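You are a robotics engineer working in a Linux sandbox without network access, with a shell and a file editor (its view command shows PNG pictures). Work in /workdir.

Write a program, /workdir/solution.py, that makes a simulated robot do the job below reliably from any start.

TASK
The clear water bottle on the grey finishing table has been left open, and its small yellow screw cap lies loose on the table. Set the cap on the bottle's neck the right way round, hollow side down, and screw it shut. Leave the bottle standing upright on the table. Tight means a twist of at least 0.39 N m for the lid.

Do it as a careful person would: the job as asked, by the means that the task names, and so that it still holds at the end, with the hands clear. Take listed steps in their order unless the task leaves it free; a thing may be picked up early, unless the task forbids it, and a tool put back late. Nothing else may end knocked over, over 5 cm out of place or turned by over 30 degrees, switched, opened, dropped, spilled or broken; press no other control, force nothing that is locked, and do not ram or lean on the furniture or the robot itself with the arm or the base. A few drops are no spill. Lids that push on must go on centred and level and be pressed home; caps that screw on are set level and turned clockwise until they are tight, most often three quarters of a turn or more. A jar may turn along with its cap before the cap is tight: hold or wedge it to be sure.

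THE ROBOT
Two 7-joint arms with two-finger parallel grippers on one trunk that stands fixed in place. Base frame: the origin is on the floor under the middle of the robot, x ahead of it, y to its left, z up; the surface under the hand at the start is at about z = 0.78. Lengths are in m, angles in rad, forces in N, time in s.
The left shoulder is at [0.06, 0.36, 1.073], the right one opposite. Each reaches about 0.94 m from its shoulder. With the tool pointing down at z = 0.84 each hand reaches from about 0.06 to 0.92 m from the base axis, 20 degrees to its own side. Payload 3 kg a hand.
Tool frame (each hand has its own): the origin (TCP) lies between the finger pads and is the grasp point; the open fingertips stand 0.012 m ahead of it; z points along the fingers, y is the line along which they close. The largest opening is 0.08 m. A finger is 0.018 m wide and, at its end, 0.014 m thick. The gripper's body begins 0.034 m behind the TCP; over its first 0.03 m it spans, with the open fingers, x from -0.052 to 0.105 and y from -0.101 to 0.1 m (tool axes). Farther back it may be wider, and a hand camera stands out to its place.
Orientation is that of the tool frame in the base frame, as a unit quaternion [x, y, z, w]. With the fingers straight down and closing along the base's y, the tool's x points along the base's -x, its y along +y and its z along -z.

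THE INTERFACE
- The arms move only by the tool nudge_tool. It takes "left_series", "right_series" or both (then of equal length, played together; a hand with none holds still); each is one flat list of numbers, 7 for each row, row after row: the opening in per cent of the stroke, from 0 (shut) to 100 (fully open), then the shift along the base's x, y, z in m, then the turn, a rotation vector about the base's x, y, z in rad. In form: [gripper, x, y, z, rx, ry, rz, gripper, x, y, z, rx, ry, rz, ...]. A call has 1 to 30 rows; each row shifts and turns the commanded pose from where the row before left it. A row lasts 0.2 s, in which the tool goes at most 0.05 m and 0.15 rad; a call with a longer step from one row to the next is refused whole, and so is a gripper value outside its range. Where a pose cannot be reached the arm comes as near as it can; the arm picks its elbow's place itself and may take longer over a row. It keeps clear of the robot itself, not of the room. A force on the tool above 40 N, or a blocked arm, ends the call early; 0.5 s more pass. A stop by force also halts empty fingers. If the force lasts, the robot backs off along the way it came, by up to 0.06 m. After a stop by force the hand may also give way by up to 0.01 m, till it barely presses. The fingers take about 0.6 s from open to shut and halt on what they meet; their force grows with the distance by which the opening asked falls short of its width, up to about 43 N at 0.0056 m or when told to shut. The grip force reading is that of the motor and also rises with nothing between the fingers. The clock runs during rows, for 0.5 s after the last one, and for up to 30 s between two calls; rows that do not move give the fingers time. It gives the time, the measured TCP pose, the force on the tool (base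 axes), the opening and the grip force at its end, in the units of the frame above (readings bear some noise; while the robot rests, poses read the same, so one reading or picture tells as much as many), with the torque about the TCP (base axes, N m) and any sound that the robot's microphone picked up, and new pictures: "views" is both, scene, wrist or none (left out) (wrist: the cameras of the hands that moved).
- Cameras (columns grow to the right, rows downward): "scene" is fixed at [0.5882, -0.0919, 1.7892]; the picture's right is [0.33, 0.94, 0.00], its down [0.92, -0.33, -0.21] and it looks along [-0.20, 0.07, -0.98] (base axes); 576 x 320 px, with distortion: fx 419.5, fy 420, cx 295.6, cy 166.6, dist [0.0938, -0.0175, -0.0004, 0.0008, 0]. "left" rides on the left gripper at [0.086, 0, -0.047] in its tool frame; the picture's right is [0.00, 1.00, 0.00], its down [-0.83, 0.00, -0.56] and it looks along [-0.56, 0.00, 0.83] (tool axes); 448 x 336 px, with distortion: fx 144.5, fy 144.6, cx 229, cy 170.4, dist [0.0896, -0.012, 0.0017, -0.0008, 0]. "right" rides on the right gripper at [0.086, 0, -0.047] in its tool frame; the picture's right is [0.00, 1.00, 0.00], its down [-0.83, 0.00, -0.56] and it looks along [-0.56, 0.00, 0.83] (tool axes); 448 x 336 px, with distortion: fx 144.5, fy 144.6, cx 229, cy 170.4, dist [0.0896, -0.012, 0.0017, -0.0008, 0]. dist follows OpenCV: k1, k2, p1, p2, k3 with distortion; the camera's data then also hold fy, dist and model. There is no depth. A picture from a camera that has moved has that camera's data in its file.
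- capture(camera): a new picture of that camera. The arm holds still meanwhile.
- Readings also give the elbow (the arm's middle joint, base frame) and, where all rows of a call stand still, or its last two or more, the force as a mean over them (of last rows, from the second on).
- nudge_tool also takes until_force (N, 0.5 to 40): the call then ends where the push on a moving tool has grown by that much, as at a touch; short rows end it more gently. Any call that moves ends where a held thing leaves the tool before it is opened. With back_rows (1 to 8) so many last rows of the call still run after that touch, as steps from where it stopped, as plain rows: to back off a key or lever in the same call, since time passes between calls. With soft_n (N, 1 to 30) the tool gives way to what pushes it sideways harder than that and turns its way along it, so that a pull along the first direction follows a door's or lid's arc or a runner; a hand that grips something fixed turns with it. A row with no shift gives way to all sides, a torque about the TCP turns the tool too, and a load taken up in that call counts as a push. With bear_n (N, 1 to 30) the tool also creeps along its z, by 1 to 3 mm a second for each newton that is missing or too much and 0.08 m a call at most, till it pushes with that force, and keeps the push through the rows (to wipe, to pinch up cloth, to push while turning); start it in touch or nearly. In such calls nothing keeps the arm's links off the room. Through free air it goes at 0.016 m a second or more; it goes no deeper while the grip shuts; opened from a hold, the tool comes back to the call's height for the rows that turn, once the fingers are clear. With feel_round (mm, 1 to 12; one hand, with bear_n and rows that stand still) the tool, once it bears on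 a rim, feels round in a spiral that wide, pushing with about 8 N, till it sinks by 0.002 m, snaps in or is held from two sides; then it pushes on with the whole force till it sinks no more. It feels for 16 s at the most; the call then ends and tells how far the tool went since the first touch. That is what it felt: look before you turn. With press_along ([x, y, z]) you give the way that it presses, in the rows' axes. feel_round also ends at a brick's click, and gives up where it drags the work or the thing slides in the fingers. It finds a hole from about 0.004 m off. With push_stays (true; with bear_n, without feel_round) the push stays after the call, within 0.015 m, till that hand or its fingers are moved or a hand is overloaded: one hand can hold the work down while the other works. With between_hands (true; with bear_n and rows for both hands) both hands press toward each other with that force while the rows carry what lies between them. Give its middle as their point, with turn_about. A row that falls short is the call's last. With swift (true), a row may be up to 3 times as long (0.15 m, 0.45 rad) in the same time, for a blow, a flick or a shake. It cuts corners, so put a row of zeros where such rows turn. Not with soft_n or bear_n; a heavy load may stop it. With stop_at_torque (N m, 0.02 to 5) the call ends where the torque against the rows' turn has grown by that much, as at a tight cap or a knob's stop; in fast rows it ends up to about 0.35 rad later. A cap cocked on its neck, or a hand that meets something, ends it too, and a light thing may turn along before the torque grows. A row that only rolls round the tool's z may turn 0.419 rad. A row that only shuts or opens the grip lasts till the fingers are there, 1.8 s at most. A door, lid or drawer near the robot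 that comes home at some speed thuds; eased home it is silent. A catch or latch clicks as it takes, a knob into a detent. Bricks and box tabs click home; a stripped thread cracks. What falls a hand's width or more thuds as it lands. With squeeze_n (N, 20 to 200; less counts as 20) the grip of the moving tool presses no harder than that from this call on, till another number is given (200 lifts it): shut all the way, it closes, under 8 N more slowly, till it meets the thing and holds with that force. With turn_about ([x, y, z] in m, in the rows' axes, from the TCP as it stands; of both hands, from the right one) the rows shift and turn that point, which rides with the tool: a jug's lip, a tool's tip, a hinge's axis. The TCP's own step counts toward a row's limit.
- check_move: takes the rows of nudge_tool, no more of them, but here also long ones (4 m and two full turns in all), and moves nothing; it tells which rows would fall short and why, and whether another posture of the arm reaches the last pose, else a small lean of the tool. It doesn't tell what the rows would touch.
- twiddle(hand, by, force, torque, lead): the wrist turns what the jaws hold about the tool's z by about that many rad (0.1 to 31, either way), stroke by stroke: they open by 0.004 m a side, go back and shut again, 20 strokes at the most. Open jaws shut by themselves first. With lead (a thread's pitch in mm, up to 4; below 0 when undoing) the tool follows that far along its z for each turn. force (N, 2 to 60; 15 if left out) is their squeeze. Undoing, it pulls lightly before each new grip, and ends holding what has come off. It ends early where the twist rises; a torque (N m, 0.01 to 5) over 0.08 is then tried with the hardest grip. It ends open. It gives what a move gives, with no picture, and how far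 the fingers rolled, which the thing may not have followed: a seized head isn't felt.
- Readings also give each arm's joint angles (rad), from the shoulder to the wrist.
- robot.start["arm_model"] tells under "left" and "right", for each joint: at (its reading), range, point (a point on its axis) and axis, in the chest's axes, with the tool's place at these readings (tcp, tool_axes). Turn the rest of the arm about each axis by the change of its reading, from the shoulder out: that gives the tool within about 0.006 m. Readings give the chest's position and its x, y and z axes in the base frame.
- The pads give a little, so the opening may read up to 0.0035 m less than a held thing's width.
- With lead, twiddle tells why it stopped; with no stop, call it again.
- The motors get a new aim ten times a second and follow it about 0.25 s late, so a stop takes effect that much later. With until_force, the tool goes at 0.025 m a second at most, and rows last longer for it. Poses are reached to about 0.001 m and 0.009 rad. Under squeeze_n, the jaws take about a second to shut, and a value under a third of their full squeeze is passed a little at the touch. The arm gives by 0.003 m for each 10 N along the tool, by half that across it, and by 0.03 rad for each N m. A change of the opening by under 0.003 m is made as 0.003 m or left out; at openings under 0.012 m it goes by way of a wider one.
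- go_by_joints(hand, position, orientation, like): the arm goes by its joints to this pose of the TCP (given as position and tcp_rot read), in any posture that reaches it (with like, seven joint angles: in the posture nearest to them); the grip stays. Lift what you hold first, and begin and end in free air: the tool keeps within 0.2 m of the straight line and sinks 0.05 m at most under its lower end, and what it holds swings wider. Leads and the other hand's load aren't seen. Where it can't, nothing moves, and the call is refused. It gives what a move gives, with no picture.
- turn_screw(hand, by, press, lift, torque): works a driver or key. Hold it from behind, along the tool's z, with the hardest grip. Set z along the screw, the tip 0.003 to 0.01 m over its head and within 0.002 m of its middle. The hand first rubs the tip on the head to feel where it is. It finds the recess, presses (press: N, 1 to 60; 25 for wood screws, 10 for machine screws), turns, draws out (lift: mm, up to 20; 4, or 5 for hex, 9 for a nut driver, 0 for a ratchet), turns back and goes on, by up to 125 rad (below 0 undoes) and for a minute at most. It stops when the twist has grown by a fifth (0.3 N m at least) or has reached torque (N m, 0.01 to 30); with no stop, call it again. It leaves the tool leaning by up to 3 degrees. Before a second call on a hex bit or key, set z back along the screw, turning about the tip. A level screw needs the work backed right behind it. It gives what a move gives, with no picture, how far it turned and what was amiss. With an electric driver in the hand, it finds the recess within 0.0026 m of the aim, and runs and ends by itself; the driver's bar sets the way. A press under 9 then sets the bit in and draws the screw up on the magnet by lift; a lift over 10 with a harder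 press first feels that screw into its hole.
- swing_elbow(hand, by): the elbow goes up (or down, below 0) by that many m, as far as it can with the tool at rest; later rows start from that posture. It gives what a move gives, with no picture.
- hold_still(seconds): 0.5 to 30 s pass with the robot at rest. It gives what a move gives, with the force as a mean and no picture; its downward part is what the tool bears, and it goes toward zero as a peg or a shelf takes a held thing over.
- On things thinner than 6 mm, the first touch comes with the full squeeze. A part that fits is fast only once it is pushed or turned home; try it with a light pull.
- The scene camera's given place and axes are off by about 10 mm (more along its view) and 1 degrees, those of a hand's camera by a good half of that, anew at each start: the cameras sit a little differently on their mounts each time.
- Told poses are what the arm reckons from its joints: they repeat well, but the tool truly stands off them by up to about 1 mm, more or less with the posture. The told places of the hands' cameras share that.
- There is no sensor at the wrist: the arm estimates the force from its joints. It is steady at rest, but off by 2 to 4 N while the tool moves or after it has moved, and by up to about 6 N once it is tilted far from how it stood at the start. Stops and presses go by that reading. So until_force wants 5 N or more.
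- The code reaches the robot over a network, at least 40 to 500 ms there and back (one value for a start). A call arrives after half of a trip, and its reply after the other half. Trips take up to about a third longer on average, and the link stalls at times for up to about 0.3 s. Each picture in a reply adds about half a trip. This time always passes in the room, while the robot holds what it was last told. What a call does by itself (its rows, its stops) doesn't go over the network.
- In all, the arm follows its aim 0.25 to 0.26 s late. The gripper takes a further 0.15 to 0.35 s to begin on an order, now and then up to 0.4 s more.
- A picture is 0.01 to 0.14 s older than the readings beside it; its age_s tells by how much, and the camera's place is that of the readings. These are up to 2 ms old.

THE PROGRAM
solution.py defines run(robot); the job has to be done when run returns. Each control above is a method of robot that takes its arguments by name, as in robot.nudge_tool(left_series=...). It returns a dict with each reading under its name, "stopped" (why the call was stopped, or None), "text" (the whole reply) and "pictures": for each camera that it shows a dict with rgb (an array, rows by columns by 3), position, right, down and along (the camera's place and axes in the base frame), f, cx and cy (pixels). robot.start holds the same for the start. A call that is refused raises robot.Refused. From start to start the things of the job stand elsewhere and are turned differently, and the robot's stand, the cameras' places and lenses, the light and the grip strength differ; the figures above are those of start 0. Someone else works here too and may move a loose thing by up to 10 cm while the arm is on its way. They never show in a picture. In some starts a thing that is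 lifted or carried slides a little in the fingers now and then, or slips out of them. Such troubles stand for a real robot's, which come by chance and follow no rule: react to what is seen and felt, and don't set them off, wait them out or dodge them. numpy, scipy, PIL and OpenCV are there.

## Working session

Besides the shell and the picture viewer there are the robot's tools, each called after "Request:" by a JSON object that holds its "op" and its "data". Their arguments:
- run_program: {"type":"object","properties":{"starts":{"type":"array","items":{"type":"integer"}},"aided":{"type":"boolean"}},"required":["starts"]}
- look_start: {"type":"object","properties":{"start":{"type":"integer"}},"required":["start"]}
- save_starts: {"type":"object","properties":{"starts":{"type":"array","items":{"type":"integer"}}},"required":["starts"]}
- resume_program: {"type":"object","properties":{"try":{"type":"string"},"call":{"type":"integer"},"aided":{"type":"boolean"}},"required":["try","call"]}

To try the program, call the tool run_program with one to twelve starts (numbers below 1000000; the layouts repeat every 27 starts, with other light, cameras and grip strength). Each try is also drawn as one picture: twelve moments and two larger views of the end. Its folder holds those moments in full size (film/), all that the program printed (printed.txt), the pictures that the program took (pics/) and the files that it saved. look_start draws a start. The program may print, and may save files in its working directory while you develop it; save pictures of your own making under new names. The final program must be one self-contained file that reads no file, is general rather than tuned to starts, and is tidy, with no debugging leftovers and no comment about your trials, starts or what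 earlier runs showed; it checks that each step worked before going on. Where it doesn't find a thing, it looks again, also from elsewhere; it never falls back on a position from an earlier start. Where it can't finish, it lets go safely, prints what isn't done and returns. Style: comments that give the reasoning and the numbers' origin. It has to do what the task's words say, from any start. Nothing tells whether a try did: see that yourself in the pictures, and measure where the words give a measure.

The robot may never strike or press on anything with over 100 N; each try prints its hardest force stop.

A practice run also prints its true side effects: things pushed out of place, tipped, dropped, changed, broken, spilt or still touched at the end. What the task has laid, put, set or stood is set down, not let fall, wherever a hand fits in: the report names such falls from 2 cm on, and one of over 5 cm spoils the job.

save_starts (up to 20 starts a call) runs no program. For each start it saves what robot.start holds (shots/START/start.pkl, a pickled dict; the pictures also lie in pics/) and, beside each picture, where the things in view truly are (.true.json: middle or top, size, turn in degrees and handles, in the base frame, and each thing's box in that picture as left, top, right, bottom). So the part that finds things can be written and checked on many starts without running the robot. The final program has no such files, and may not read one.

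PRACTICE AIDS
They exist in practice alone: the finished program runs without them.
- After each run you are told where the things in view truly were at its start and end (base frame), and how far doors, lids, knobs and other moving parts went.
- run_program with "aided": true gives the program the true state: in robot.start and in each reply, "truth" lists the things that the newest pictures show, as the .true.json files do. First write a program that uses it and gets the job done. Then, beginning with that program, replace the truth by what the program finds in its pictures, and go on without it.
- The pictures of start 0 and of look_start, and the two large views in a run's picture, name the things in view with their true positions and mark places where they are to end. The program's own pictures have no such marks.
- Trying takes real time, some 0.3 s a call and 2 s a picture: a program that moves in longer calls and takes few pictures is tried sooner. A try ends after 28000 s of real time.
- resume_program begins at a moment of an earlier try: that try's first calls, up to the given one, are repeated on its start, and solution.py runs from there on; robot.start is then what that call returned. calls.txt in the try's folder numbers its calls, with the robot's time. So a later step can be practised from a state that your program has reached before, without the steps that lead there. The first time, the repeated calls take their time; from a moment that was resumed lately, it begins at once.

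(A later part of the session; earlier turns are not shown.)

```bash
cd /workdir && cat src/p1b_fits.py src/p2_arms.py
```

```text
Fit = collections.namedtuple("Fit", "values support")


def fit_outline(view, image, shape, guess, doubt, towards=None, ridge=False, reach=6):
    angles = np.linspace(-np.pi, np.pi, 48, endpoint=False)
    if towards is not None:
        ends = view.project(shape(guess).mean(0) + np.array([0 * towards, 0.002 * towards]))
        angles = np.arctan2(*(ends[1] - ends[0])[::-1]) + np.linspace(-1.8, 1.8, 36)
    normals = np.stack([np.cos(angles), np.sin(angles)], -1)

    def outline(values):
        uv = view.project(shape(values))
        return uv[(uv @ normals.T).argmax(0)]

    values, doubt = np.array(guess, float), np.array(doubt, float)
    for span in (reach, reach, max(reach / 2, 4), 4, 3, 3, 3):
        points, across = outline(values), np.arange(-span, span + 0.1, 0.5)
        profiles = view.sample(image, points[:, None] + normals[:, None] * across[:, None])
        if ridge:
            signal = profiles - np.maximum(profiles[:, :1], profiles[:, -1:])
            strength = signal.max(1)
        else:
            signal = -np.gradient(profiles, axis=1)
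            strength = profiles[:, :3].mean(1) - profiles[:, -3:].mean(1)
        signal = np.clip(signal, 0, None) ** 2 + 1e-9
        offsets = signal @ across / signal.sum(1)
        slopes = np.stack([np.sum((outline(values + 0.05 * step) - points) * normals, 1) / 0.05
                           for step in np.diag(doubt)], 1)
        trust = np.clip(strength / max(np.median(strength), 5), 0, 1) * view.shows(points, span)
        change = np.zeros(len(values))
        for scale in span, span / 3, span / 6:
            weights = (trust / (1 + ((offsets - slopes @ change) / scale) ** 2) / 0.5) ** 2
            change = np.linalg.solve(slopes.T * weights @ slopes + np.eye(len(values)),
                                     slopes.T * weights @ offsets - (values - guess) / doubt)
        values = values + change * doubt
    return Fit(values, np.mean((strength > 8) & (np.abs(offsets) < 0.9) & view.shows(points, 2)))


def nearest(findings, xy, reach):
    close = [(score, place) for place, score in findings if np.linalg.norm(place - xy) < reach]
    return max(close, key=lambda f: f[0])[1] if close else None


def measure_ring(view, near, reach=0.03):
    rough = nearest(spot_rings(view), near, reach)
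    if rough is None:
        return None
    fit = fit_outline(view, view.yellow, lambda v: circle(at(v, RING_Z), v[2], 120), [*rough, RING_R],
                      [0.01, 0.01, 0.001], unit(at(view.place[:2] - rough, 0)), ridge=True, reach=4)
    view.fit = fit
    return fit.values[:2] if fit.support > 0.6 and abs(fit.values[2] - RING_R) < 0.002 else None


def measure_cap(view, near, z=TABLE + CAP_H / 2, reach=0.03):
    rough = nearest(spot_caps(view, z), near, reach)
    if rough is None:
        return None
    towards = unit(at(rough - view.place[:2], 0)) if z > RING_Z else None
    fit = fit_outline(view, view.yellow, lambda v: rims(at(v, z), grown=v[2]), [*rough, 0], [0.01, 0.01, 0.0005],
                      towards)
    view.fit = fit
    return fit.values[:2] if fit.support > 0.6 and abs(fit.values[2]) < 0.0015 else None


def measure_standing_cap(view, near, z):
    def shape(v):
        return rims(at(v, z + CAP_R), turn(v[2] * UP)[:, 0], v[3])

    fit = max((fit_outline(view, view.yellow, shape, [*near, yaw, 0], [0.01, 0.01, 0.3, 0.0005], reach=16)
               for yaw in np.radians(range(0, 180, 30))), key=lambda fit: fit.support)
    view.fit = fit
    return fit.values[:3] if fit.support > 0.75 and abs(fit.values[3]) < 0.0015 else None


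def measure_flask(view, near, reach=0.03):
    def shape(v):
        return np.vstack([circle(at(v, TABLE + height), radius + v[2], 72) for height, radius in FLASK_OUTLINE])

    rough = near if reach < 0.05 else spot_flask([view])
    if rough is None:
        return None
    fit = fit_outline(view, view.violet, shape, [*rough, 0], [0.02, 0.02, 0.001], reach=16)
    view.fit = fit
    return fit.values[:2] if fit.support > 0.3 and np.linalg.norm(fit.values[:2] - near) < reach else None


def measure_held_cap(view, tcp, axes, middle, lean):
    frame = turn([0, -lean, 0])

    def shape(v):
        return rims(tcp + axes @ (middle + frame @ v[:3]), axes @ turn([0, v[3], 0]) @ frame[:, 2], v[4])

    fit = fit_outline(view, view.yellow, shape, np.zeros(5), [0.003, 0.001, 0.006, 0.1, 0.0005], reach=14)
    view.fit = fit
    return fit.values[[0, 2, 3]] if fit.support > 0.5 else None


def hollow_side_up(view, middle):
    face = np.vstack([circle(middle + CAP_H / 2 * UP, k * 0.16 * CAP_R, 6 * k) for k in range(1, 6)])
    dark, light = np.percentile(view.sample(view.rgb[..., :2].mean(2), view.project(face)), [15, 80])
    return dark < 0.85 * light


def fit_mount(sightings):
    pixels = [view.project(at(xy, RING_Z)) for view, xy in sightings]

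    def misses(values):
        for view, _ in sightings:
            view.correct(values[:6])
        seen = [view.project(at(values[6:], RING_Z)) - uv for (view, _), uv in zip(sightings, pixels)]
        return np.r_[np.ravel(seen) / 0.2, values[:3] / 0.008, values[3:6] / 0.008]

    fit = least_squares(misses, np.r_[np.zeros(6), np.mean([xy for _, xy in sightings], 0)], x_scale=0.01)
    return fit.x[:6], fit.x[6:], 0.2 * np.abs(misses(fit.x)[:-6]).max()


def spin(axis, angle):
    """Rotation matrices about one axis for an array of angles."""
    k = np.cross(np.eye(3), axis)
    angle = np.asarray(angle)[..., None, None]
    return np.eye(3) + np.sin(angle) * k + (1 - np.cos(angle)) * (k @ k)


def apply(matrix, v):
    return (matrix @ v[..., None])[..., 0]


def angle_about(axis, u, v):
    return np.arctan2(np.cross(u, v) @ axis, np.sum(u * v, -1) - (u @ axis) * (v @ axis))


def two_angles(first, second, u, v, sign):
    a, b = v @ first, u @ second
    rest = np.sum(u * u, -1) - a * a - b * b
    via = a[..., None] * first + b[..., None] * second \
        + (sign * np.sqrt(np.where(rest > 0, rest, np.nan)))[..., None] * np.cross(first, second)
    return angle_about(first, via, v), angle_about(second, u, via)


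def tool_axes(heading, lean, flipped=False):
    axes = turn(UP * heading) @ turn([0, -lean, 0]) @ np.diag([-1.0, 1, -1])
    return axes @ np.diag([-1.0, -1, 1]) if flipped else axes


class Arm:
    def __init__(self, hand, start):
        model = start["arm_model"][hand]
        chest, origin = np.array(start["chest axes"]).T, np.array(start["chest position"])
        self.rest = np.array(model["at"])
        self.low, self.high = np.array(model["range"]).T
        self.points = np.array(model["point"]) @ chest.T + origin
        self.axes = unit(np.array(model["axis"]) @ chest.T)
        self.tcp = chest @ model["tcp"] + origin
        self.tool = Rotation.from_matrix(chest @ np.array(model["tool_axes"]).T).as_matrix()
        self.shoulder = self.points[0]
        self.hand, self.home = hand, self.rest
        self.parked = self.partner = None
        self.reserve, self.failures = 0.0, []
        self.side = 1 if hand == "left" else -1
        shoulder, upper, elbow, wrist = self.points[[0, 2, 3, 4]]
        back = self.axes[4] * np.sign(self.axes[4] @ (elbow - wrist))
        inner = -self.side * self.axes[5]
        balls = [(2, shoulder + f * (upper - shoulder), 0.07) for f in (0.4, 0.7, 1)]
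        balls += [(3, elbow + s * self.axes[3], 0.062) for s in (-0.05, 0.05)]
        balls += [(4, wrist + a * back + b * inner, r) for a, b, r in (
            (0.384, 0, 0.062), (0.32, 0, 0.06), (0.26, 0, 0.058), (0.21, 0.02, 0.052), (0.16, 0.06, 0.042),
            (0.11, 0.075, 0.04), (0.06, 0.078, 0.044), (0, 0.078, 0.05), (0.14, 0.02, 0.035))]
        balls += [(5, wrist + b * inner, 0.052) for b in (0.03, -0.015)]
        self.hand_from = len(balls) + 3
        motor = self.tcp - 0.207 * self.tool[:, 2]
        balls += [(5, (wrist + motor) / 2, 0.052), (5, motor - 0.005 * self.tool[:, 2], 0.05),
                  (5, motor + 0.04 * self.tool[:, 2], 0.048)]
        hand_balls = [(0, 0, -0.125, 0.047), (0, 0.06, -0.125, 0.028), (0, -0.06, -0.125, 0.028),
                      (-0.033, 0, -0.066, 0.02), (0.088, 0, -0.056, 0.023), (0.062, 0, -0.085, 0.016)]
        hand_balls += [(0, y, -0.069, 0.035) for y in (-0.07, -0.035, 0, 0.035, 0.07)]
        hand_balls += [(0, y, -0.051, 0.019) for y in (-0.087, 0.087)]
        balls += [(6, self.tcp + self.tool @ b[:3], b[3]) for b in hand_balls]
        self.ball_links = np.array([b[0] for b in balls])
        self.ball_middles = np.array([b[1] for b in balls])
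        self.radii = np.array([b[2] for b in balls] + [0.016, 0.016, 0.011, 0.011])

    def links(self, q):
        rotation, shift, rotations, shifts = np.eye(3), np.zeros(3), [], []
        for i in range(7):
            joint = spin(self.axes[i], q[..., i] - self.rest[i])
            shift = shift + apply(rotation, self.points[i] - joint @ self.points[i])
            rotation = rotation @ joint
            rotations.append(rotation)
            shifts.append(shift)
        return np.stack(rotations, -3), np.stack(shifts, -2)

    def pose(self, q):
        rotations, shifts = self.links(q)
        return rotations[..., 6, :, :] @ self.tcp + shifts[..., 6, :], rotations[..., 6, :, :] @ self.tool

    def balls(self, q, opening):
        rotations, shifts = self.links(q)
        fingers = [(0, s * (opening / 2 + out), z) for out, z in ((0.012, -0.019), (0.007, 0.002)) for s in (-1, 1)]
        middles = np.vstack([self.ball_middles, self.tcp + np.array(fingers) @ self.tool.T])
        links = np.r_[self.ball_links, [6] * 4]
        return apply(rotations[..., links, :, :], middles) + shifts[..., links, :]

    def obstacle(self, q, opening):
        middles = self.balls(q, opening).reshape(-1, 3)
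        return middles, np.resize(self.radii, len(middles))

    def apart(self, a, b):
        return np.linalg.norm(self.balls(a, OPEN) - self.balls(b, OPEN), axis=-1).max()

    def slack(self, q):
        return np.minimum(np.minimum(q - self.low, self.high - q).min(-1), q[..., 3] - 0.55) - self.reserve

    def postures(self, positions, orientations, roll=0):
        rolls = np.arange(self.low[6] + SLACK + roll, self.high[6] - SLACK - roll, 0.12)
        index = np.repeat(np.arange(len(positions)), len(rolls))
        q7 = np.tile(rolls, len(positions))
        shoulder, elbow, wrist = self.points[[0, 3, 4]]
        link6 = orientations[index] @ self.tool.T @ spin(self.axes[6], self.rest[6] - q7)
        span = positions[index] + link6 @ (wrist - self.tcp) - shoulder
        upper, fore = np.linalg.norm(shoulder - elbow), np.linalg.norm(wrist - elbow)
        cosine = (upper ** 2 + fore ** 2 - np.sum(span ** 2, -1)) / (2 * upper * fore)
        index, q7, link6, span, cosine = (a[np.abs(cosine) < 1] for a in (index, q7, link6, span, cosine))
        t4 = angle_about(self.axes[3], wrist - elbow, shoulder - elbow) % (2 * np.pi) - np.arccos(cosine)
        joint4 = spin(self.axes[3], t4)
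        seen_from_6 = apply(np.swapaxes(link6, 1, 2), -span)
        seen_from_4 = np.swapaxes(joint4, 1, 2) @ (shoulder - elbow) + elbow - wrist
        found = []
        for wrist_sign in (1, -1):
            t5, t6 = two_angles(self.axes[4], self.axes[5], seen_from_6, seen_from_4, wrist_sign)
            link3 = link6 @ np.swapaxes(joint4 @ spin(self.axes[4], t5) @ spin(self.axes[5], t6), 1, 2)
            for shoulder_sign in (1, -1):
                t1, t2 = two_angles(self.axes[0], self.axes[1], np.tile(self.axes[2], (len(t4), 1)),
                                    link3 @ self.axes[2], shoulder_sign)
                joint3 = np.swapaxes(spin(self.axes[0], t1) @ spin(self.axes[1], t2), 1, 2) @ link3
                t3 = angle_about(self.axes[2], self.axes[3], joint3 @ self.axes[3])
                found.append(np.stack([t1, t2, t3, t4, t5, t6, q7 - self.rest[6]], -1) + self.rest)
        q = self.low + (np.vstack(found) - self.low) % (2 * np.pi)
        good = self.slack(q) > SLACK
        return q[good], np.tile(index, 4)[good]

    def follow(self, q, position, orientation, steps):
        start, axes = self.pose(q)
        rotvec = turn_between(axes, orientation)
        path, missed = [], np.zeros(len(q))
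        for k in np.arange(1, steps + 1) / steps:
            aim, aim_axes = start + k * (position - start), turn(k * rotvec) @ axes
            for _ in range(3):
                rotations, shifts = self.links(q)
                tcp = rotations[:, 6] @ self.tcp + shifts[:, 6]
                error = np.hstack([aim - tcp, turn_between(rotations[:, 6] @ self.tool, aim_axes)])
                joint_axes = apply(rotations, self.axes)
                lever = tcp[:, None] - apply(rotations, self.points) - shifts
                jacobian = np.concatenate([np.cross(joint_axes, lever), joint_axes], -1)
                weights = np.linalg.solve(np.swapaxes(jacobian, 1, 2) @ jacobian + 1e-5 * np.eye(6), error[..., None])
                q = q + np.clip((jacobian @ weights)[..., 0], -0.4, 0.4)
            missed = np.maximum(missed, np.linalg.norm(error, axis=1))
            path.append(q)
        return np.array(path), missed < 0.003
```

```bash
cd /workdir && cat src/p3_plan.py
```

```text
class Room:
    def __init__(self, clutter, table, things, clutter_top=TABLE + CLUTTER_H, under_cap=TABLE):
        self.things, self.clutter_top, self.under_cap = things, clutter_top, under_cap
        self.allowance = 0.014
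        self.to_clutter = CELL * ndimage.distance_transform_edt(~clutter)
        self.to_edge = CELL * ndimage.distance_transform_edt(table)
        self.to_table = CELL * ndimage.distance_transform_edt(~table)

    @classmethod
    def unknown(cls):
        ahead = np.broadcast_to(GRID_X[:, None] > 0.25, (len(GRID_X), len(GRID_Y)))
        return cls(ahead, ahead, {}, TABLE + BOTTLE_H + 0.014)

    def but(self, **things):
        other = copy.copy(self)
        other.things = {name: xy for name, xy in {**self.things, **things}.items() if xy is not None}
        return other

    @staticmethod
    def look_up(grid, xy):
        i = np.clip(np.round((xy[..., 0] - GRID_X[0]) / CELL), 0, len(GRID_X) - 1).astype(int)
        j = np.clip(np.round((xy[..., 1] - GRID_Y[0]) / CELL), 0, len(GRID_Y) - 1).astype(int)
        return grid[i, j]

    def floor_space(self, xy, but=None):
        space = self.look_up(self.to_clutter, xy)
        for name, place in self.things.items():
            if name != but:
                space = np.minimum(space, np.linalg.norm(xy - place, axis=-1) - SHAPES[name][0][0])
        return space

    def passable(self, name, goals):
        here = self.things[name]
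        way = here + np.linspace(0, 1, 30)[:, None, None] * (goals - here)
        needed = min(SHAPES[name][0][0] + 0.012, self.floor_space(here, name) - 0.003)
        return self.floor_space(way, name).min(0) > needed

    def clearance(self, arm, q, opening, handling=None, other=None):
        middles, radii = arm.balls(q, opening), arm.radii
        xy, z = middles[..., :2], middles[..., 2]
        gap = np.hypot(self.look_up(self.to_clutter, xy), np.maximum(z - self.clutter_top, 0)) - radii + self.allowance
        gap[..., :-4] = np.minimum(gap, z - radii - TABLE + 0.016)[..., :-4]
        for name, place in self.things.items():
            part = slice(0, arm.hand_from if name == handling else None)
            for radius, top in SHAPES[name]:
                aside = np.maximum(np.linalg.norm(xy - place, axis=-1) - radius, 0)
                gap[..., part] = np.minimum(gap, np.hypot(aside, np.maximum(z - top, 0)) - radii)[..., part]
        known = np.maximum(0.3 - self.look_up(self.to_table, xy), 0.5 - np.linalg.norm(xy - arm.shoulder[:2], axis=-1))
        gap = np.minimum(gap, np.minimum(known, xy[..., 0] + 0.17)).min(-1)
        trunk = np.linalg.norm(middles - np.clip(middles, [-1, -0.25, 0], [0, 0.25, 1.1]), axis=-1) - 0.13 - radii
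        gap = np.minimum(gap, trunk[..., 8:].min(-1))
        own = np.linalg.norm(middles[..., arm.hand_from:, None, :] - middles[..., None, :9, :], axis=-1)
        gap = np.minimum(gap, (own - radii[arm.hand_from:, None] - radii[:9]).min((-1, -2)))
        if other is not None:
            squares = np.sum(middles ** 2, -1)[..., None] + np.sum(other[0] ** 2, -1) - 2 * middles @ other[0].T
            gap = np.minimum(gap, (np.sqrt(np.maximum(squares, 0)) - radii[:, None] - other[1]).min((-1, -2)) - 0.005)
        return gap


Path = collections.namedtuple("Path", "cost clearance hand axes places postures swept")
Plan = collections.namedtuple("Plan", "cost paths")


def worry(clearance):
    return 2 * np.clip((ROOMY - clearance) / (ROOMY - CLEAR), 0, None) ** 2


def cheapest(plans):
    return min(filter(None, plans), key=lambda plan: plan.cost, default=None)


def first_of(plans):
    return next(filter(None, plans), None)


def plan_path(room, arm, options, opening, handling=None, other=None, near=None, roll=0, also=lambda place, axes: ()):
    costs, axes, places = (np.array(column) for column in zip(*options))
    for failed in arm.failures:
        alike = np.exp(-np.sum(turn_between(axes, failed.axes) ** 2, 1) / 0.25 ** 2)
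        costs = costs + alike * (np.linalg.norm(places[:, 0] - failed.places[0], axis=1) < 0.03)
    q, index = arm.postures(places[:, 0], axes, roll)
    if not len(q):
        return None
    clear = room.clearance(arm, q, opening, handling, other)
    change = (q - (arm.home if near is None else near)) * [1, 1, 1, 0.3, 1, 0.3, 0.3]
    cost = costs[index] + 0.06 * np.linalg.norm(change, axis=1) + 3 * np.clip(0.35 - arm.slack(q), 0, None)
    order = np.array([k for k in np.argsort(cost + worry(clear)) if clear[k] > CLEAR])
    for first in range(0, min(len(order), 120), 30):
        pick = order[first:first + 30]
        way, tool = places[index[pick]], axes[index[pick]]
        postures, legs = [q[pick]], []
        for leg in range(1, way.shape[1]):
            length = np.linalg.norm(way[:, leg] - way[:, leg - 1], axis=1).max()
            legs.append(arm.follow(postures[-1], way[:, leg], tool, int(length / 0.03) + 1))
            postures.append(legs[-1][0][-1])
        legs += [arm.follow(q[pick], *pose, 4) for pose in also(way[:, 0], tool)]
        steps = np.vstack([q[pick][None]] + [steps for steps, _ in legs])
        least = np.minimum(clear[pick], room.clearance(arm, steps, opening, handling, arm.partner).min(0))
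        good = np.all([arm.slack(steps).min(0) > SLACK, least > CLEAR, *(reached for _, reached in legs)], axis=0)
        if good.any():
            total = np.where(good, cost[pick] + worry(least), np.inf)
            k = total.argmin()
            return Path(total[k], least[k], arm.hand, tool[k], way[k], np.array(postures)[:, k], steps[:, k])
    return None


def make_arms(start):
    arms = {hand: Arm(hand, start) for hand in HANDS}
    for arm in arms.values():
        option = 0, tool_axes(0, 0), [np.array([0.4, 0.5 * arm.side, 1.26])]
        arm.parked = plan_path(Room.unknown(), arm, [option], OPEN).postures[0]
    for arm, other in itertools.permutations(arms.values()):
        arm.partner = other.obstacle(other.parked, OPEN)
    return arms


def bearing(arm, xy):
    return np.arctan2(xy[1] - arm.shoulder[1], xy[0] - arm.shoulder[0])


def from_above(arm, place, lean, swings, cost=0, onward=()):
    inward = unit(at(arm.shoulder - place, 0))
    options = []
    for heading in bearing(arm, place) + np.radians(swings):
        axes = tool_axes(heading, abs(lean), lean > 0)
        look = place + 0.02 * UP - 0.045 * axes[:, 2]
        for back in (0, 0.07):
            entry = at(look + back * inward, max(TRAVEL_Z, look[2] + 0.06))
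            options.append((cost + 0.3 * back, axes, [*onward, place, place + 0.02 * UP, look, entry]))
    return options


def lean_of(axes):
    return np.arccos(np.clip(-axes[2, 2], -1, 1)) * np.sign(axes[2, 0])


def grip_above_cap(lean):
    return 0.012 * np.cos(lean) + 0.007 * abs(np.sin(lean)) - CAP_H / 2


def stroke_of(lean):
    return np.interp(abs(lean), [0, 0.35, 1.0], [1.2, 0.6, 0.4])


def tilt_cap(axes, lean):
    tilted = axes @ turn([0, -0.25 if lean > 0.1 else 0.25, 0])
    return tilted, unit(np.cross(UP, turn_between(tilted, axes)))


def plan_sighting(room, arm):
    ring, options = at(room.things["bottle"], RING_Z), []
    outward = unit(at(ring - arm.shoulder, 0))
    for lean in np.radians([0, 20, 40, 60]):
        for swing in np.radians([-30, 0, 30]):
            axes = tool_axes(bearing(arm, ring) + swing, lean, lean > 0)
            for short in 0, 0.05, 0.1, 0.15:
                near = ring + 0.02 * UP - (0.05 + short) * axes[:, 2]
                options.append((lean ** 2 + 20 * short, axes, [near, near + 0.04 * outward, near - 0.1 * axes[:, 2]]))
    return plan_path(room, arm, options, OPEN, roll=1.2)


def plan_pick(room, arm, lean, xy, cramped=False):
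    place, room = at(xy, room.under_cap + CAP_H / 2 + grip_above_cap(lean)), room.but(cap=None)
    if room.under_cap > TABLE:
        room.allowance += 0.015
    elif cramped:
        room.allowance += 0.015
        room.clutter_top += 0.012
    options = from_above(arm, place, lean, range(-180, 180, 5 if cramped else 15), 1.5 * lean ** 2 + 0.4 * (lean < 0))
    return plan_path(room, arm, options, CAP_OPEN)


def plan_seat(room, arm, lean, near=None):
    def tilted_poses(place, axes):
        tilted, low = tilt_cap(axes, lean)
        return (place, tilted), (place + HOVER * UP + 0.008 * low, tilted)

    options = from_above(arm, at(room.things["bottle"], SEATED_Z + grip_above_cap(lean)), lean, range(-180, 180, 30))
    return plan_path(room.but(cap=None), arm, options, CAP_OPEN, "bottle", near=near, also=tilted_poses)


def open_spots(room):
    spots = np.stack(np.meshgrid(GRID_X[::25], GRID_Y[::25]), -1).reshape(-1, 2)
    space = np.minimum(np.minimum(room.look_up(room.to_edge, spots), room.floor_space(spots)), 0.13)
    order = np.argsort(0.3 * np.linalg.norm(spots - [0.55, 0], axis=1) - space)
    return spots[order[space[order] > 0.05]]


def plan_turning(room, giver, taker, lean):
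    leans = [lean for lean in PICK_LEANS[:5] if plan_seat(room, taker, lean)] \
        or [lean for lean in PICK_LEANS[:5] if plan_laying(room, taker, lean)]
    for z, spot, swing in itertools.product((TABLE + 0.22, TABLE + 0.38), open_spots(room)[:8], (0, 0.5, -0.5, 1, -1)):
        cap, level = at(spot, z), tool_axes(swing - giver.side * np.pi / 2, np.pi / 2)
        along, tcp = level[:, 2], cap - grip_above_cap(lean) * level[:, 2]
        rolled = [level @ turn([0, 0, roll]) @ turn([0, lean, 0]) for roll in np.radians(range(0, 360, 45))]
        give = plan_path(room, giver, [(0, axes, [tcp - 0.1 * along, tcp]) for axes in rolled], CAP_OPEN)
        if give:
            facing = [give.axes @ turn([0, np.pi - lean, 0]) @ turn([0, 0, way * np.pi / 2]) for way in (1, -1)]
            options = [(new ** 2, axes @ turn([0, new, 0]), [cap, cap + 0.1 * along]) for axes in facing for new in leans]
            arm = [part[:giver.hand_from] for part in giver.obstacle(give.postures[1], CAP_OPEN)]
            take = options and plan_path(room, taker, options, CAP_OPEN, other=arm)
            if take and give.cost + take.cost < 1.5:
                return give, take
    return None


def plan_toppling(room, arm, lean, yaw):
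    rim = at(room.things["cap"], room.under_cap + 1.5 * CAP_R + CAP_H / 2 + grip_above_cap(lean))
    options = []
    for swing, side in itertools.product(range(-180, 180, 15), range(0, 360, 90)):
        push = turn((bearing(arm, rim) + np.radians(swing + side)) * UP)[:, 0]
        askew, ahead = turn(yaw * UP)[:, 1] @ push, (rim + 0.03 * push)[:2]
        space = min(room.floor_space(ahead, "cap"), room.look_up(room.to_edge, ahead), 0.08)
        if abs(askew) < 0.45:
            cost = lean ** 2 + 5 * askew ** 2 + 10 * (np.linalg.norm(ahead) - 2 * space)
            options += from_above(arm, rim - 0.03 * push, lean, [swing], cost, onward=[rim + 0.003 * push])
    return options and plan_path(room.but(cap=None), arm, options, 0)


def plan_setting(room, arms):
    best = None
    for lean in PICK_LEANS:
        for arm in arms.values():
            if (best is None or best.cost > 1.5 * lean ** 2 + 0.25) and plan_seat(room, arm, lean):
                pick = plan_pick(room, arm, lean, room.things["cap"])
                seat = pick and plan_seat(room, arm, lean, pick.postures[-1])
                best = cheapest([best, seat and Plan(pick.cost + seat.cost, {"pick": pick, "seat": seat})])
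    return best


def plan_hold(room, arm, other):
    xy, options = room.things["bottle"], []
    for heading in bearing(arm, xy) + np.radians(range(-110, 111, 10)):
        for flipped, height in (False, 0.16), (True, 0.125):
            axes = tool_axes(heading, np.pi / 2, flipped)
            grip = at(xy, TABLE + height) - 0.0075 * axes[:, 2]
            entry = at(grip - 0.1 * axes[:, 2], TRAVEL_Z + 0.04)
            options.append((0.2 * flipped, axes, [grip, grip - 0.065 * axes[:, 2], entry]))
    return plan_path(room.but(cap=None), arm, options, OPEN, "bottle", other)


def plan_screwing(room, arms):
    place, best = at(room.things["bottle"], SEATED_Z + 0.005), None
    for lean in np.radians([0, 20, 40, 60, 75]):
        for capper, holder in (arms["left"], arms["right"]), (arms["right"], arms["left"]):
            if best is None or best.cost > 0.6 * lean + 0.25:
                options = from_above(capper, place, lean, (-30, -15, 0, 15, 30), 0.6 * lean)
                ends = [turn(way * stroke_of(lean) * UP) for way in (1, -1)]
                screw = plan_path(room, capper, options, CAP_OPEN, "bottle",
                                  also=lambda place, axes: [(place, end @ axes) for end in ends])
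                hold = screw and plan_hold(room, holder, capper.obstacle(screw.swept[::2], CAP_OPEN))
                best = cheapest([best, hold and Plan(hold.cost + screw.cost, {"hold": hold, "screw": screw})])
    return best


def plan_carry(room, arms, name, goal):
    goal, best = at(goal, CARRY_Z[name]), None
    for lean in np.radians([0, 20, 40, 60]):
        for arm in arms.values():
            if best is None or best.cost > 0.5 * lean ** 2 + 0.15:
                options = from_above(arm, at(room.things[name], goal[2]), lean, range(-90, 91, 30), 0.5 * lean ** 2,
                                     onward=[goal, goal + 0.07 * UP, goal])
                best = cheapest([best, plan_path(room.but(**{name: None}), arm, options, OPEN)])
    return best


def free_spots(room, name):
    radius = SHAPES[name][0][0]
    spots = np.vstack([circle(at(room.things[name], 0), 0.035 * k, 8 + 4 * k)[:, :2] for k in range(1, 10)])
    return spots[(room.floor_space(spots, name) > radius + 0.02) & (room.look_up(room.to_edge, spots) > radius + 0.005)
                 & room.passable(name, spots)]


def plan_return(room, arms, name, home):
    spots = np.vstack([home, circle(at(home, 0), 0.015, 8)[:, :2], circle(at(home, 0), 0.03, 12)[:, :2]])
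    steady = room.look_up(room.to_edge, spots) >= min(SHAPES[name][0][0] + 0.005, room.look_up(room.to_edge, home))
    stops = free_spots(room, name)
    spots = np.vstack([spots[steady & room.passable(name, spots)], stops[room.but(**{name: home}).passable(name, stops)]])
    return first_of(plan_carry(room, arms, name, spot) for spot in spots)


def plan_laying(room, arm, lean):
    room = room.but(cap=None)
    room.under_cap = TABLE
    paths = filter(None, (plan_pick(room, arm, lean, spot) for spot in open_spots(room)))
    return cheapest(path._replace(cost=path.cost + 0.05 * k) for k, path in zip(range(10), paths))


def plan_in_place(room, arms, budget=np.inf):
    screwing = plan_screwing(room, arms)
    if screwing is None or screwing.cost > budget:
        return None
    setting = plan_setting(room, arms) if "cap" in room.things else Plan(0, {})
    return setting and Plan(setting.cost + screwing.cost, {**setting.paths, **screwing.paths})


def plan_making_way(room, arms, name, plan_rest, best, ideal_cost):
    for spot in free_spots(room, name):
        distance = np.linalg.norm(spot - room.things[name])
        cost = 1.2 + 1.0 * (distance > LEEWAY) + 2 * distance
        budget = best.cost - cost - 0.3 if best else np.inf
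        if budget < ideal_cost:
            break
        rest = plan_rest(room.but(**{name: spot}), budget)
        carry = rest and plan_carry(room, arms, name, spot)
        best = cheapest([best, carry and Plan(cost + carry.cost + rest.cost, {name: carry, **rest.paths})])
    return best


def plan_fetching(room, arms):
    def picking(room, choices):
        pick = cheapest(plan_pick(room, arm, lean, room.things["cap"], cramped=True) for arm, lean in choices)
        return pick and Plan(pick.cost, {"pick": pick})

    choices = [choice for choice in itertools.product(arms.values(), PICK_LEANS)
               if picking(room.but(bottle=None, flask=None), [choice])]
    best = picking(room, choices)
    for name, later in ("flask", {}), ("bottle", {}), ("flask", {"bottle": None}), ("bottle", {"flask": None}):
        ideal = name in room.things and not (later and best) and picking(room.but(**later, **{name: None}), choices)
        if ideal:
            choice = arms[ideal.paths["pick"].hand], lean_of(ideal.paths["pick"].axes)
            best = plan_making_way(room, arms, name, lambda room, _: picking(room.but(**later), [choice]),
                                   best, ideal.cost)
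    return best


def plan_job(room, arms):
    def in_place(room, budget=np.inf):
        return plan_in_place(room, arms, budget)

    best = in_place(room)
    if best and best.cost < 2:
        return best
    cap = room.things.get("cap")
    pick = Plan(0, {}) if cap is None else cheapest(plan_pick(room.but(bottle=None), arm, lean, cap)
                                                    for lean in PICK_LEANS for arm in arms.values())
    if pick:
        best = plan_making_way(room, arms, "bottle", in_place, best, pick.cost + 0.4)
    ideal = "flask" in room.things and in_place(room.but(flask=None))
    if ideal:
        best = plan_making_way(room, arms, "flask", in_place, best, ideal.cost)
    return best if best or cap is None else plan_fetching(room, arms)


def plan_travel(room, arm, start, goal, opening, other):
    def least_gap(a, b):
        along = np.linspace(0, 1, int(np.abs(b - a).max() / 0.07) + 2)[:, None, None]
        return room.clearance(arm, a + along * (b - a), opening, other=other).min(0)

    ends = room.clearance(arm, np.array([start, goal]), opening, other=other)
    if ends[1] < 0.005:
        return None
    straight, chance = least_gap(start[None], goal[None]), np.random.default_rng(0)
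    for needed in np.minimum([ROOMY - 0.004, CLEAR + 0.01, CLEAR - 0.005], ends.min() - [0.004, 0.008, 0.012]):
        if straight > needed:
            return [goal]
        for middle, spread in ((start + goal) / 2, 0.25), ((start + goal) / 2, 0.5), (arm.home, 0.4), (arm.home, 0.8):
            vias = middle + spread * chance.normal(size=(400, 7))
            vias = vias[(arm.slack(vias) > 2 * SLACK) & (room.clearance(arm, vias, opening, other=other) > ROOMY)][:100]
            if len(vias):
                vias = vias[np.minimum(least_gap(start, vias), least_gap(vias, goal)) > needed]
            if len(vias):
                return [min(vias, key=lambda q: np.linalg.norm(q - start) + np.linalg.norm(q - goal)), goal]
    return None
```

```bash
cd /workdir && cat src/p4_body.py; cat dev/hook.py dev/drop.py
```

```text
class Trouble(Exception):
    pass


class Shifted(Trouble):
    pass


class Missing(Trouble):
    pass


class Dropped(Trouble):
    pass


class Body:
    def __init__(self, robot):
        self.robot = robot
        self.now = robot.start
        self.arms = make_arms(robot.start)
        self.opening = {hand: min(robot.start[hand + "_width"], OPEN) for hand in HANDS}
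        self.mounts = {}
        self.trails = {}

    def call(self, control, **arguments):
        try:
            self.now = getattr(self.robot, control)(**arguments)
        except self.robot.Refused as refusal:
            raise Trouble(f"{control} was refused: {refusal}") from None
        if "left the tool" in (self.now["stopped"] or ""):
            raise Dropped("what was held has left the fingers")
        return self.now

    def pose(self, hand):
        return np.array(self.now[hand + "_position"]), Rotation.from_quat(self.now[hand + "_tcp_rot"]).as_matrix()

    def joints(self, hand):
        return np.array(self.now[hand + "_joint angles"])

    def width(self, hand):
        return self.now[hand + "_width"]

    def look(self, camera):
        view = View(camera, self.robot.capture(camera=camera)["pictures"][camera])
        view.correct(self.mounts.get(camera, np.zeros(6)))
        return view

    def rows(self, hand, steps, **options):
        grip = 100 * self.opening[hand] / OPEN
        series = [float(value) for step in steps for value in (grip, *step)]
        return self.call("nudge_tool", **{hand + "_series": series}, **options)["stopped"]

    def jaws(self, hand, opening, squeeze=200):
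        self.opening[hand] = opening
        self.rows(hand, np.zeros((2, 6)), squeeze_n=squeeze)
        return self.width(hand)

    def move(self, hand, position, axes=None, speed=0.2, **options):
        here, axes_now = self.pose(hand)
        whole = np.r_[position - here, turn_between(axes_now, axes_now if axes is None else axes)]
        count = int(1.6 * max(np.linalg.norm(whole[:3]) / (0.2 * speed), np.linalg.norm(whole[3:]) / 0.14)) + 1
        shares = np.diff(1 - np.cos(np.linspace(0, np.pi, count + 1))) / 2
        for first in range(0, count, 30):
            stopped = self.rows(hand, np.outer(shares[first:first + 30], whole), **options)
            if stopped:
                raise Trouble(f"the {hand} hand was stopped: {stopped}")
        if np.linalg.norm(self.pose(hand)[0] - position) > 0.006:
            self.arms[hand].reserve += 0.07
            raise Trouble(f"the {hand} hand fell short of its aim")

    def advance(self, hand, position, axes=None, speed=0.2, **options):
        self.trails.setdefault(hand, []).append(self.pose(hand))
        self.move(hand, position, axes, speed, **options)

    def withdraw(self, hand, keep=0):
        while len(self.trails.get(hand, ())) > keep:
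            self.move(hand, *self.trails[hand].pop())
        if not keep:
            self.trails.pop(hand, None)

    def sidestep(self, hand, shift):
        self.trails[hand] = [(position + shift, axes) for position, axes in self.trails[hand]]
        self.move(hand, self.pose(hand)[0] + shift)

    def touch_down(self, hand, depth, force=TOUCH):
        count = min(round(depth / 0.001), 30)
        return self.rows(hand, [[0, 0, -depth / count, 0, 0, 0]] * count, until_force=force) is not None

    def travel(self, hand, goal, room):
        arm, other = self.arms[hand], self.arms[OTHER[hand]]
        obstacle = other.balls(self.joints(other.hand), OPEN), other.radii
        for _ in range(20):
            q = self.joints(hand)
            if arm.apart(goal, q) < 0.02:
                return
            way = plan_travel(room, arm, q, goal, OPEN, obstacle)
            if way is None:
                break
            hops = np.ceil(np.abs(way[0] - q).max() / 0.7)
            like = q + (way[0] - q) / hops
            position, axes = arm.pose(like)
            stopped = self.call("go_by_joints", hand=hand, position=position.tolist(), like=like.tolist(),
                                orientation=Rotation.from_matrix(axes).as_quat().tolist())["stopped"]
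            if stopped:
                raise Trouble(f"the {hand} arm was stopped: {stopped}")
            if hops == 1 and len(way) == 1 and arm.apart(goal, self.joints(hand)) < 0.06:
                return
        raise Trouble(f"the {hand} arm found no way to its next posture")

    def go_to(self, hand, position, axes, room):
        path = plan_path(room, self.arms[hand], [(0, axes, [position])], OPEN)
        if path is None:
            raise Trouble(f"the {hand} arm has no clear posture at {np.round(position, 2)}")
        self.travel(hand, path.postures[0], room)


# ---- dev hook (not part of the solution) ----
import pickle, traceback, time as _time
np.set_printoptions(precision=4, suppress=True, linewidth=200)
import builtins as _b
_DETAIL = []
def print(*a):
    s = " ".join(str(x) for x in a); _DETAIL.append(s)
    if s.startswith("> "):
        w = s.split("] ")[1].replace("left ", "L").replace("right ", "R").replace("mm lean ", "/").strip()
        if not w.startswith("calib"): _b.print(w, end="; ")
    elif not s.startswith("   "): _b.print(s)
_LOG = []; _TRUE = {}; _NAMES = {"water bottle": "bottle", "drink flask": "flask", "lid": "cap"}
def _note(r, tag):
    for t in r.get("truth", []) or []:
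        n = _NAMES.get(t["name"])
        if n:
            c = np.array(t["centre"])
            if n in _TRUE and np.linalg.norm(c - _TRUE[n][0]) > 0.012 and not (n == "cap" and c[2] > 0.795 and _JOB[0].held):
                print(f"   ## {n} {_TRUE[n][0]} -> {c} tilt {t['tilt']} at {tag}")
            _TRUE[n] = (c, t["tilt"], t["yaw"])
class _Spy:
    def __init__(s, robot): s._r = robot; s.start = robot.start; s.Refused = robot.Refused; s.n = 0; s.t = 0; _note(robot.start, "start")
    def __getattr__(s, name):
        def f(**k):
            r = getattr(s._r, name)(**k); s.n += 1; s.t = r.get("time", s.t)
            _note(r, f"call {s.n} t={s.t}")
            if r.get("stopped") and "until_force" not in k and "stop_at_torque" not in k: print(f"   ## call {s.n} {name} stopped: {r['stopped']}")
            for l in r.get("text", "").split("\n"):
                if "sound" in l or "hear" in l: print(f"   ## call {s.n} {l}")
            if name == "capture": _LOG.append(dict(kind="pic", n=s.n, cam=k["camera"], pic=r["pictures"][k["camera"]], true=dict(_TRUE), step=_STEP[0]))
            else: _LOG.append(dict(kind=name, n=s.n, args=k, r={a: b for a, b in r.items() if a != "pictures"}, step=_STEP[0]))
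            return r
        return f
_STEP = [""]; _SPY = [None]
def _wrap_step(cls, name):
    g = getattr(cls, name)
    def f(self, *a, **k):
        d = " ".join(f"{x.hand} {x.clearance * 1e3:.0f}mm lean {np.degrees(lean_of(x.axes)):.0f}" if isinstance(x, Path) else str(x) for x in a)
        _STEP[0] = name + " " + d
        print(f"> [{_SPY[0].n} t={_SPY[0].t:.0f}] {name} {d}")
        return g(self, *a, **k)
    setattr(cls, name, f)
for _n in ("survey", "calibrate", "carry", "pick_cap", "seat_cap", "lay_cap", "turn_over", "topple_cap", "screw"): _wrap_step(Job, _n)
_touch = Body.touch_down
def _touch_down(self, hand, depth, *f):
    r = _touch(self, hand, depth, *f); p, a = self.pose(hand); extra = ""
    if _STEP[0].startswith("pick"): extra = f"model {(p[2] - grip_above_cap(lean_of(a)) - CAP_H / 2) * 1e3:.1f}"
    if _STEP[0].startswith("seat") and _TRUE and depth < .02:
        extra = f"cap-bottle {np.round((_TRUE['cap'][0] - _TRUE['bottle'][0])[:2] * 1e3, 1)} z {_TRUE['cap'][0][2]} tilt {_TRUE['cap'][1]} in hand {np.round(a.T @ (_TRUE['cap'][0] - p) * 1e3, 1)}"
    print(f"   touch #{_SPY[0].n} {r} {p} {extra}"); return r
Body.touch_down = _touch_down
_mhc = measure_held_cap
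def measure_held_cap(view, tcp, axes, middle, lean):
    r = _mhc(view, tcp, axes, middle, lean)
    print(f"   held #{_SPY[0].n} prior {np.round(middle * 1e3, 1)} fit {np.round(view.fit.values * [1e3, 1e3, 1e3, 57.3, 1e3], 1)} s{view.fit.support:.2f}", f"true {np.round(turn([0, lean, 0]) @ (axes.T @ (_TRUE['cap'][0] - tcp) - middle) * 1e3, 1)} tilt {_TRUE['cap'][1]}" if "cap" in _TRUE else ""); return r

def _wrap_measure(name, thing):
    g = globals()[name]
    def f(view, *a, **k):
        view.fit = None; r = g(view, *a, **k)
        if r is None or not _STEP[0].startswith("calib"):
            err = "" if r is None or thing not in _TRUE else f"err {np.round((r - _TRUE[thing][0][:2]) * 1e3, 1)}mm"
            print(f"   {name} #{_SPY[0].n} {r} {err} {view.fit and (round(float(view.fit.values[2]) * 1e3, 1), round(float(view.fit.support), 2))}")
        return r
    globals()[name] = f
_wrap_measure("measure_ring", "bottle"); _wrap_measure("measure_cap", "cap"); _wrap_measure("measure_flask", "flask")
_glance = Job.glance
def _gl(self, hand):
    print("   glance", {k: np.round(v, 3) for k, v in self.room.things.items()} if not self.just_surveyed else "-"); return _glance(self, hand)
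Job.glance = _gl
_fit_mount = fit_mount
def fit_mount(s):
    r = _fit_mount(s); print(f"   mount n={len(s)} {np.round(r[0] * 1e3, 1)} miss {r[2]:.2f}px", np.round((r[1] - _TRUE["bottle"][0][:2]) * 1e3, 1) if "bottle" in _TRUE else ""); return r
_survey = Job.survey
def _sv(self):
    _survey(self)
    if self.surveys > 1: print("saw cap", self.room.things.get("cap"), self.room.under_cap, "true", _TRUE.get("cap", ())[:2])
Job.survey = _sv
_init = Job.__init__; _JOB = [None]
def _ji(self, robot): _JOB[0] = self; _init(self, robot)
Job.__init__ = _ji
_run = run
def run(robot):
    _SPY[0] = _Spy(robot)
    try: _run(_SPY[0])
    except Exception: print(traceback.format_exc()[-260:])
    print("end:", {n: (t[0].tolist(), t[1]) for n, t in _TRUE.items() if n == "cap"}, [d.strip() for d in _DETAIL if "stroke" in d][-2:])
    open("detail.txt", "w").write("\n".join(_DETAIL) + "\n")
    pickle.dump(dict(log=_LOG, start=robot.start), open("log.pkl", "wb"))

# practice only: let the cap go once on its way to the bottle
_seat = Job.seat_cap; _ONCE = []
def _seat_drop(self, path):
    if _ONCE: return _seat(self, path)
    _ONCE.append(1); body = self.body; q = body.joints(path.hand)
    share = np.random.default_rng(int(abs(q[0]) * 1e4)).uniform(0.1, 0.75)
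    body.travel(path.hand, q + share * (path.postures[-1] - q), self.room)
    print("TEST DROP at", body.pose(path.hand)[0])
    body.jaws(path.hand, CAP_OPEN); body.call("hold_still", seconds=2)
    raise Dropped("test")
Job.seat_cap = _seat_drop
```

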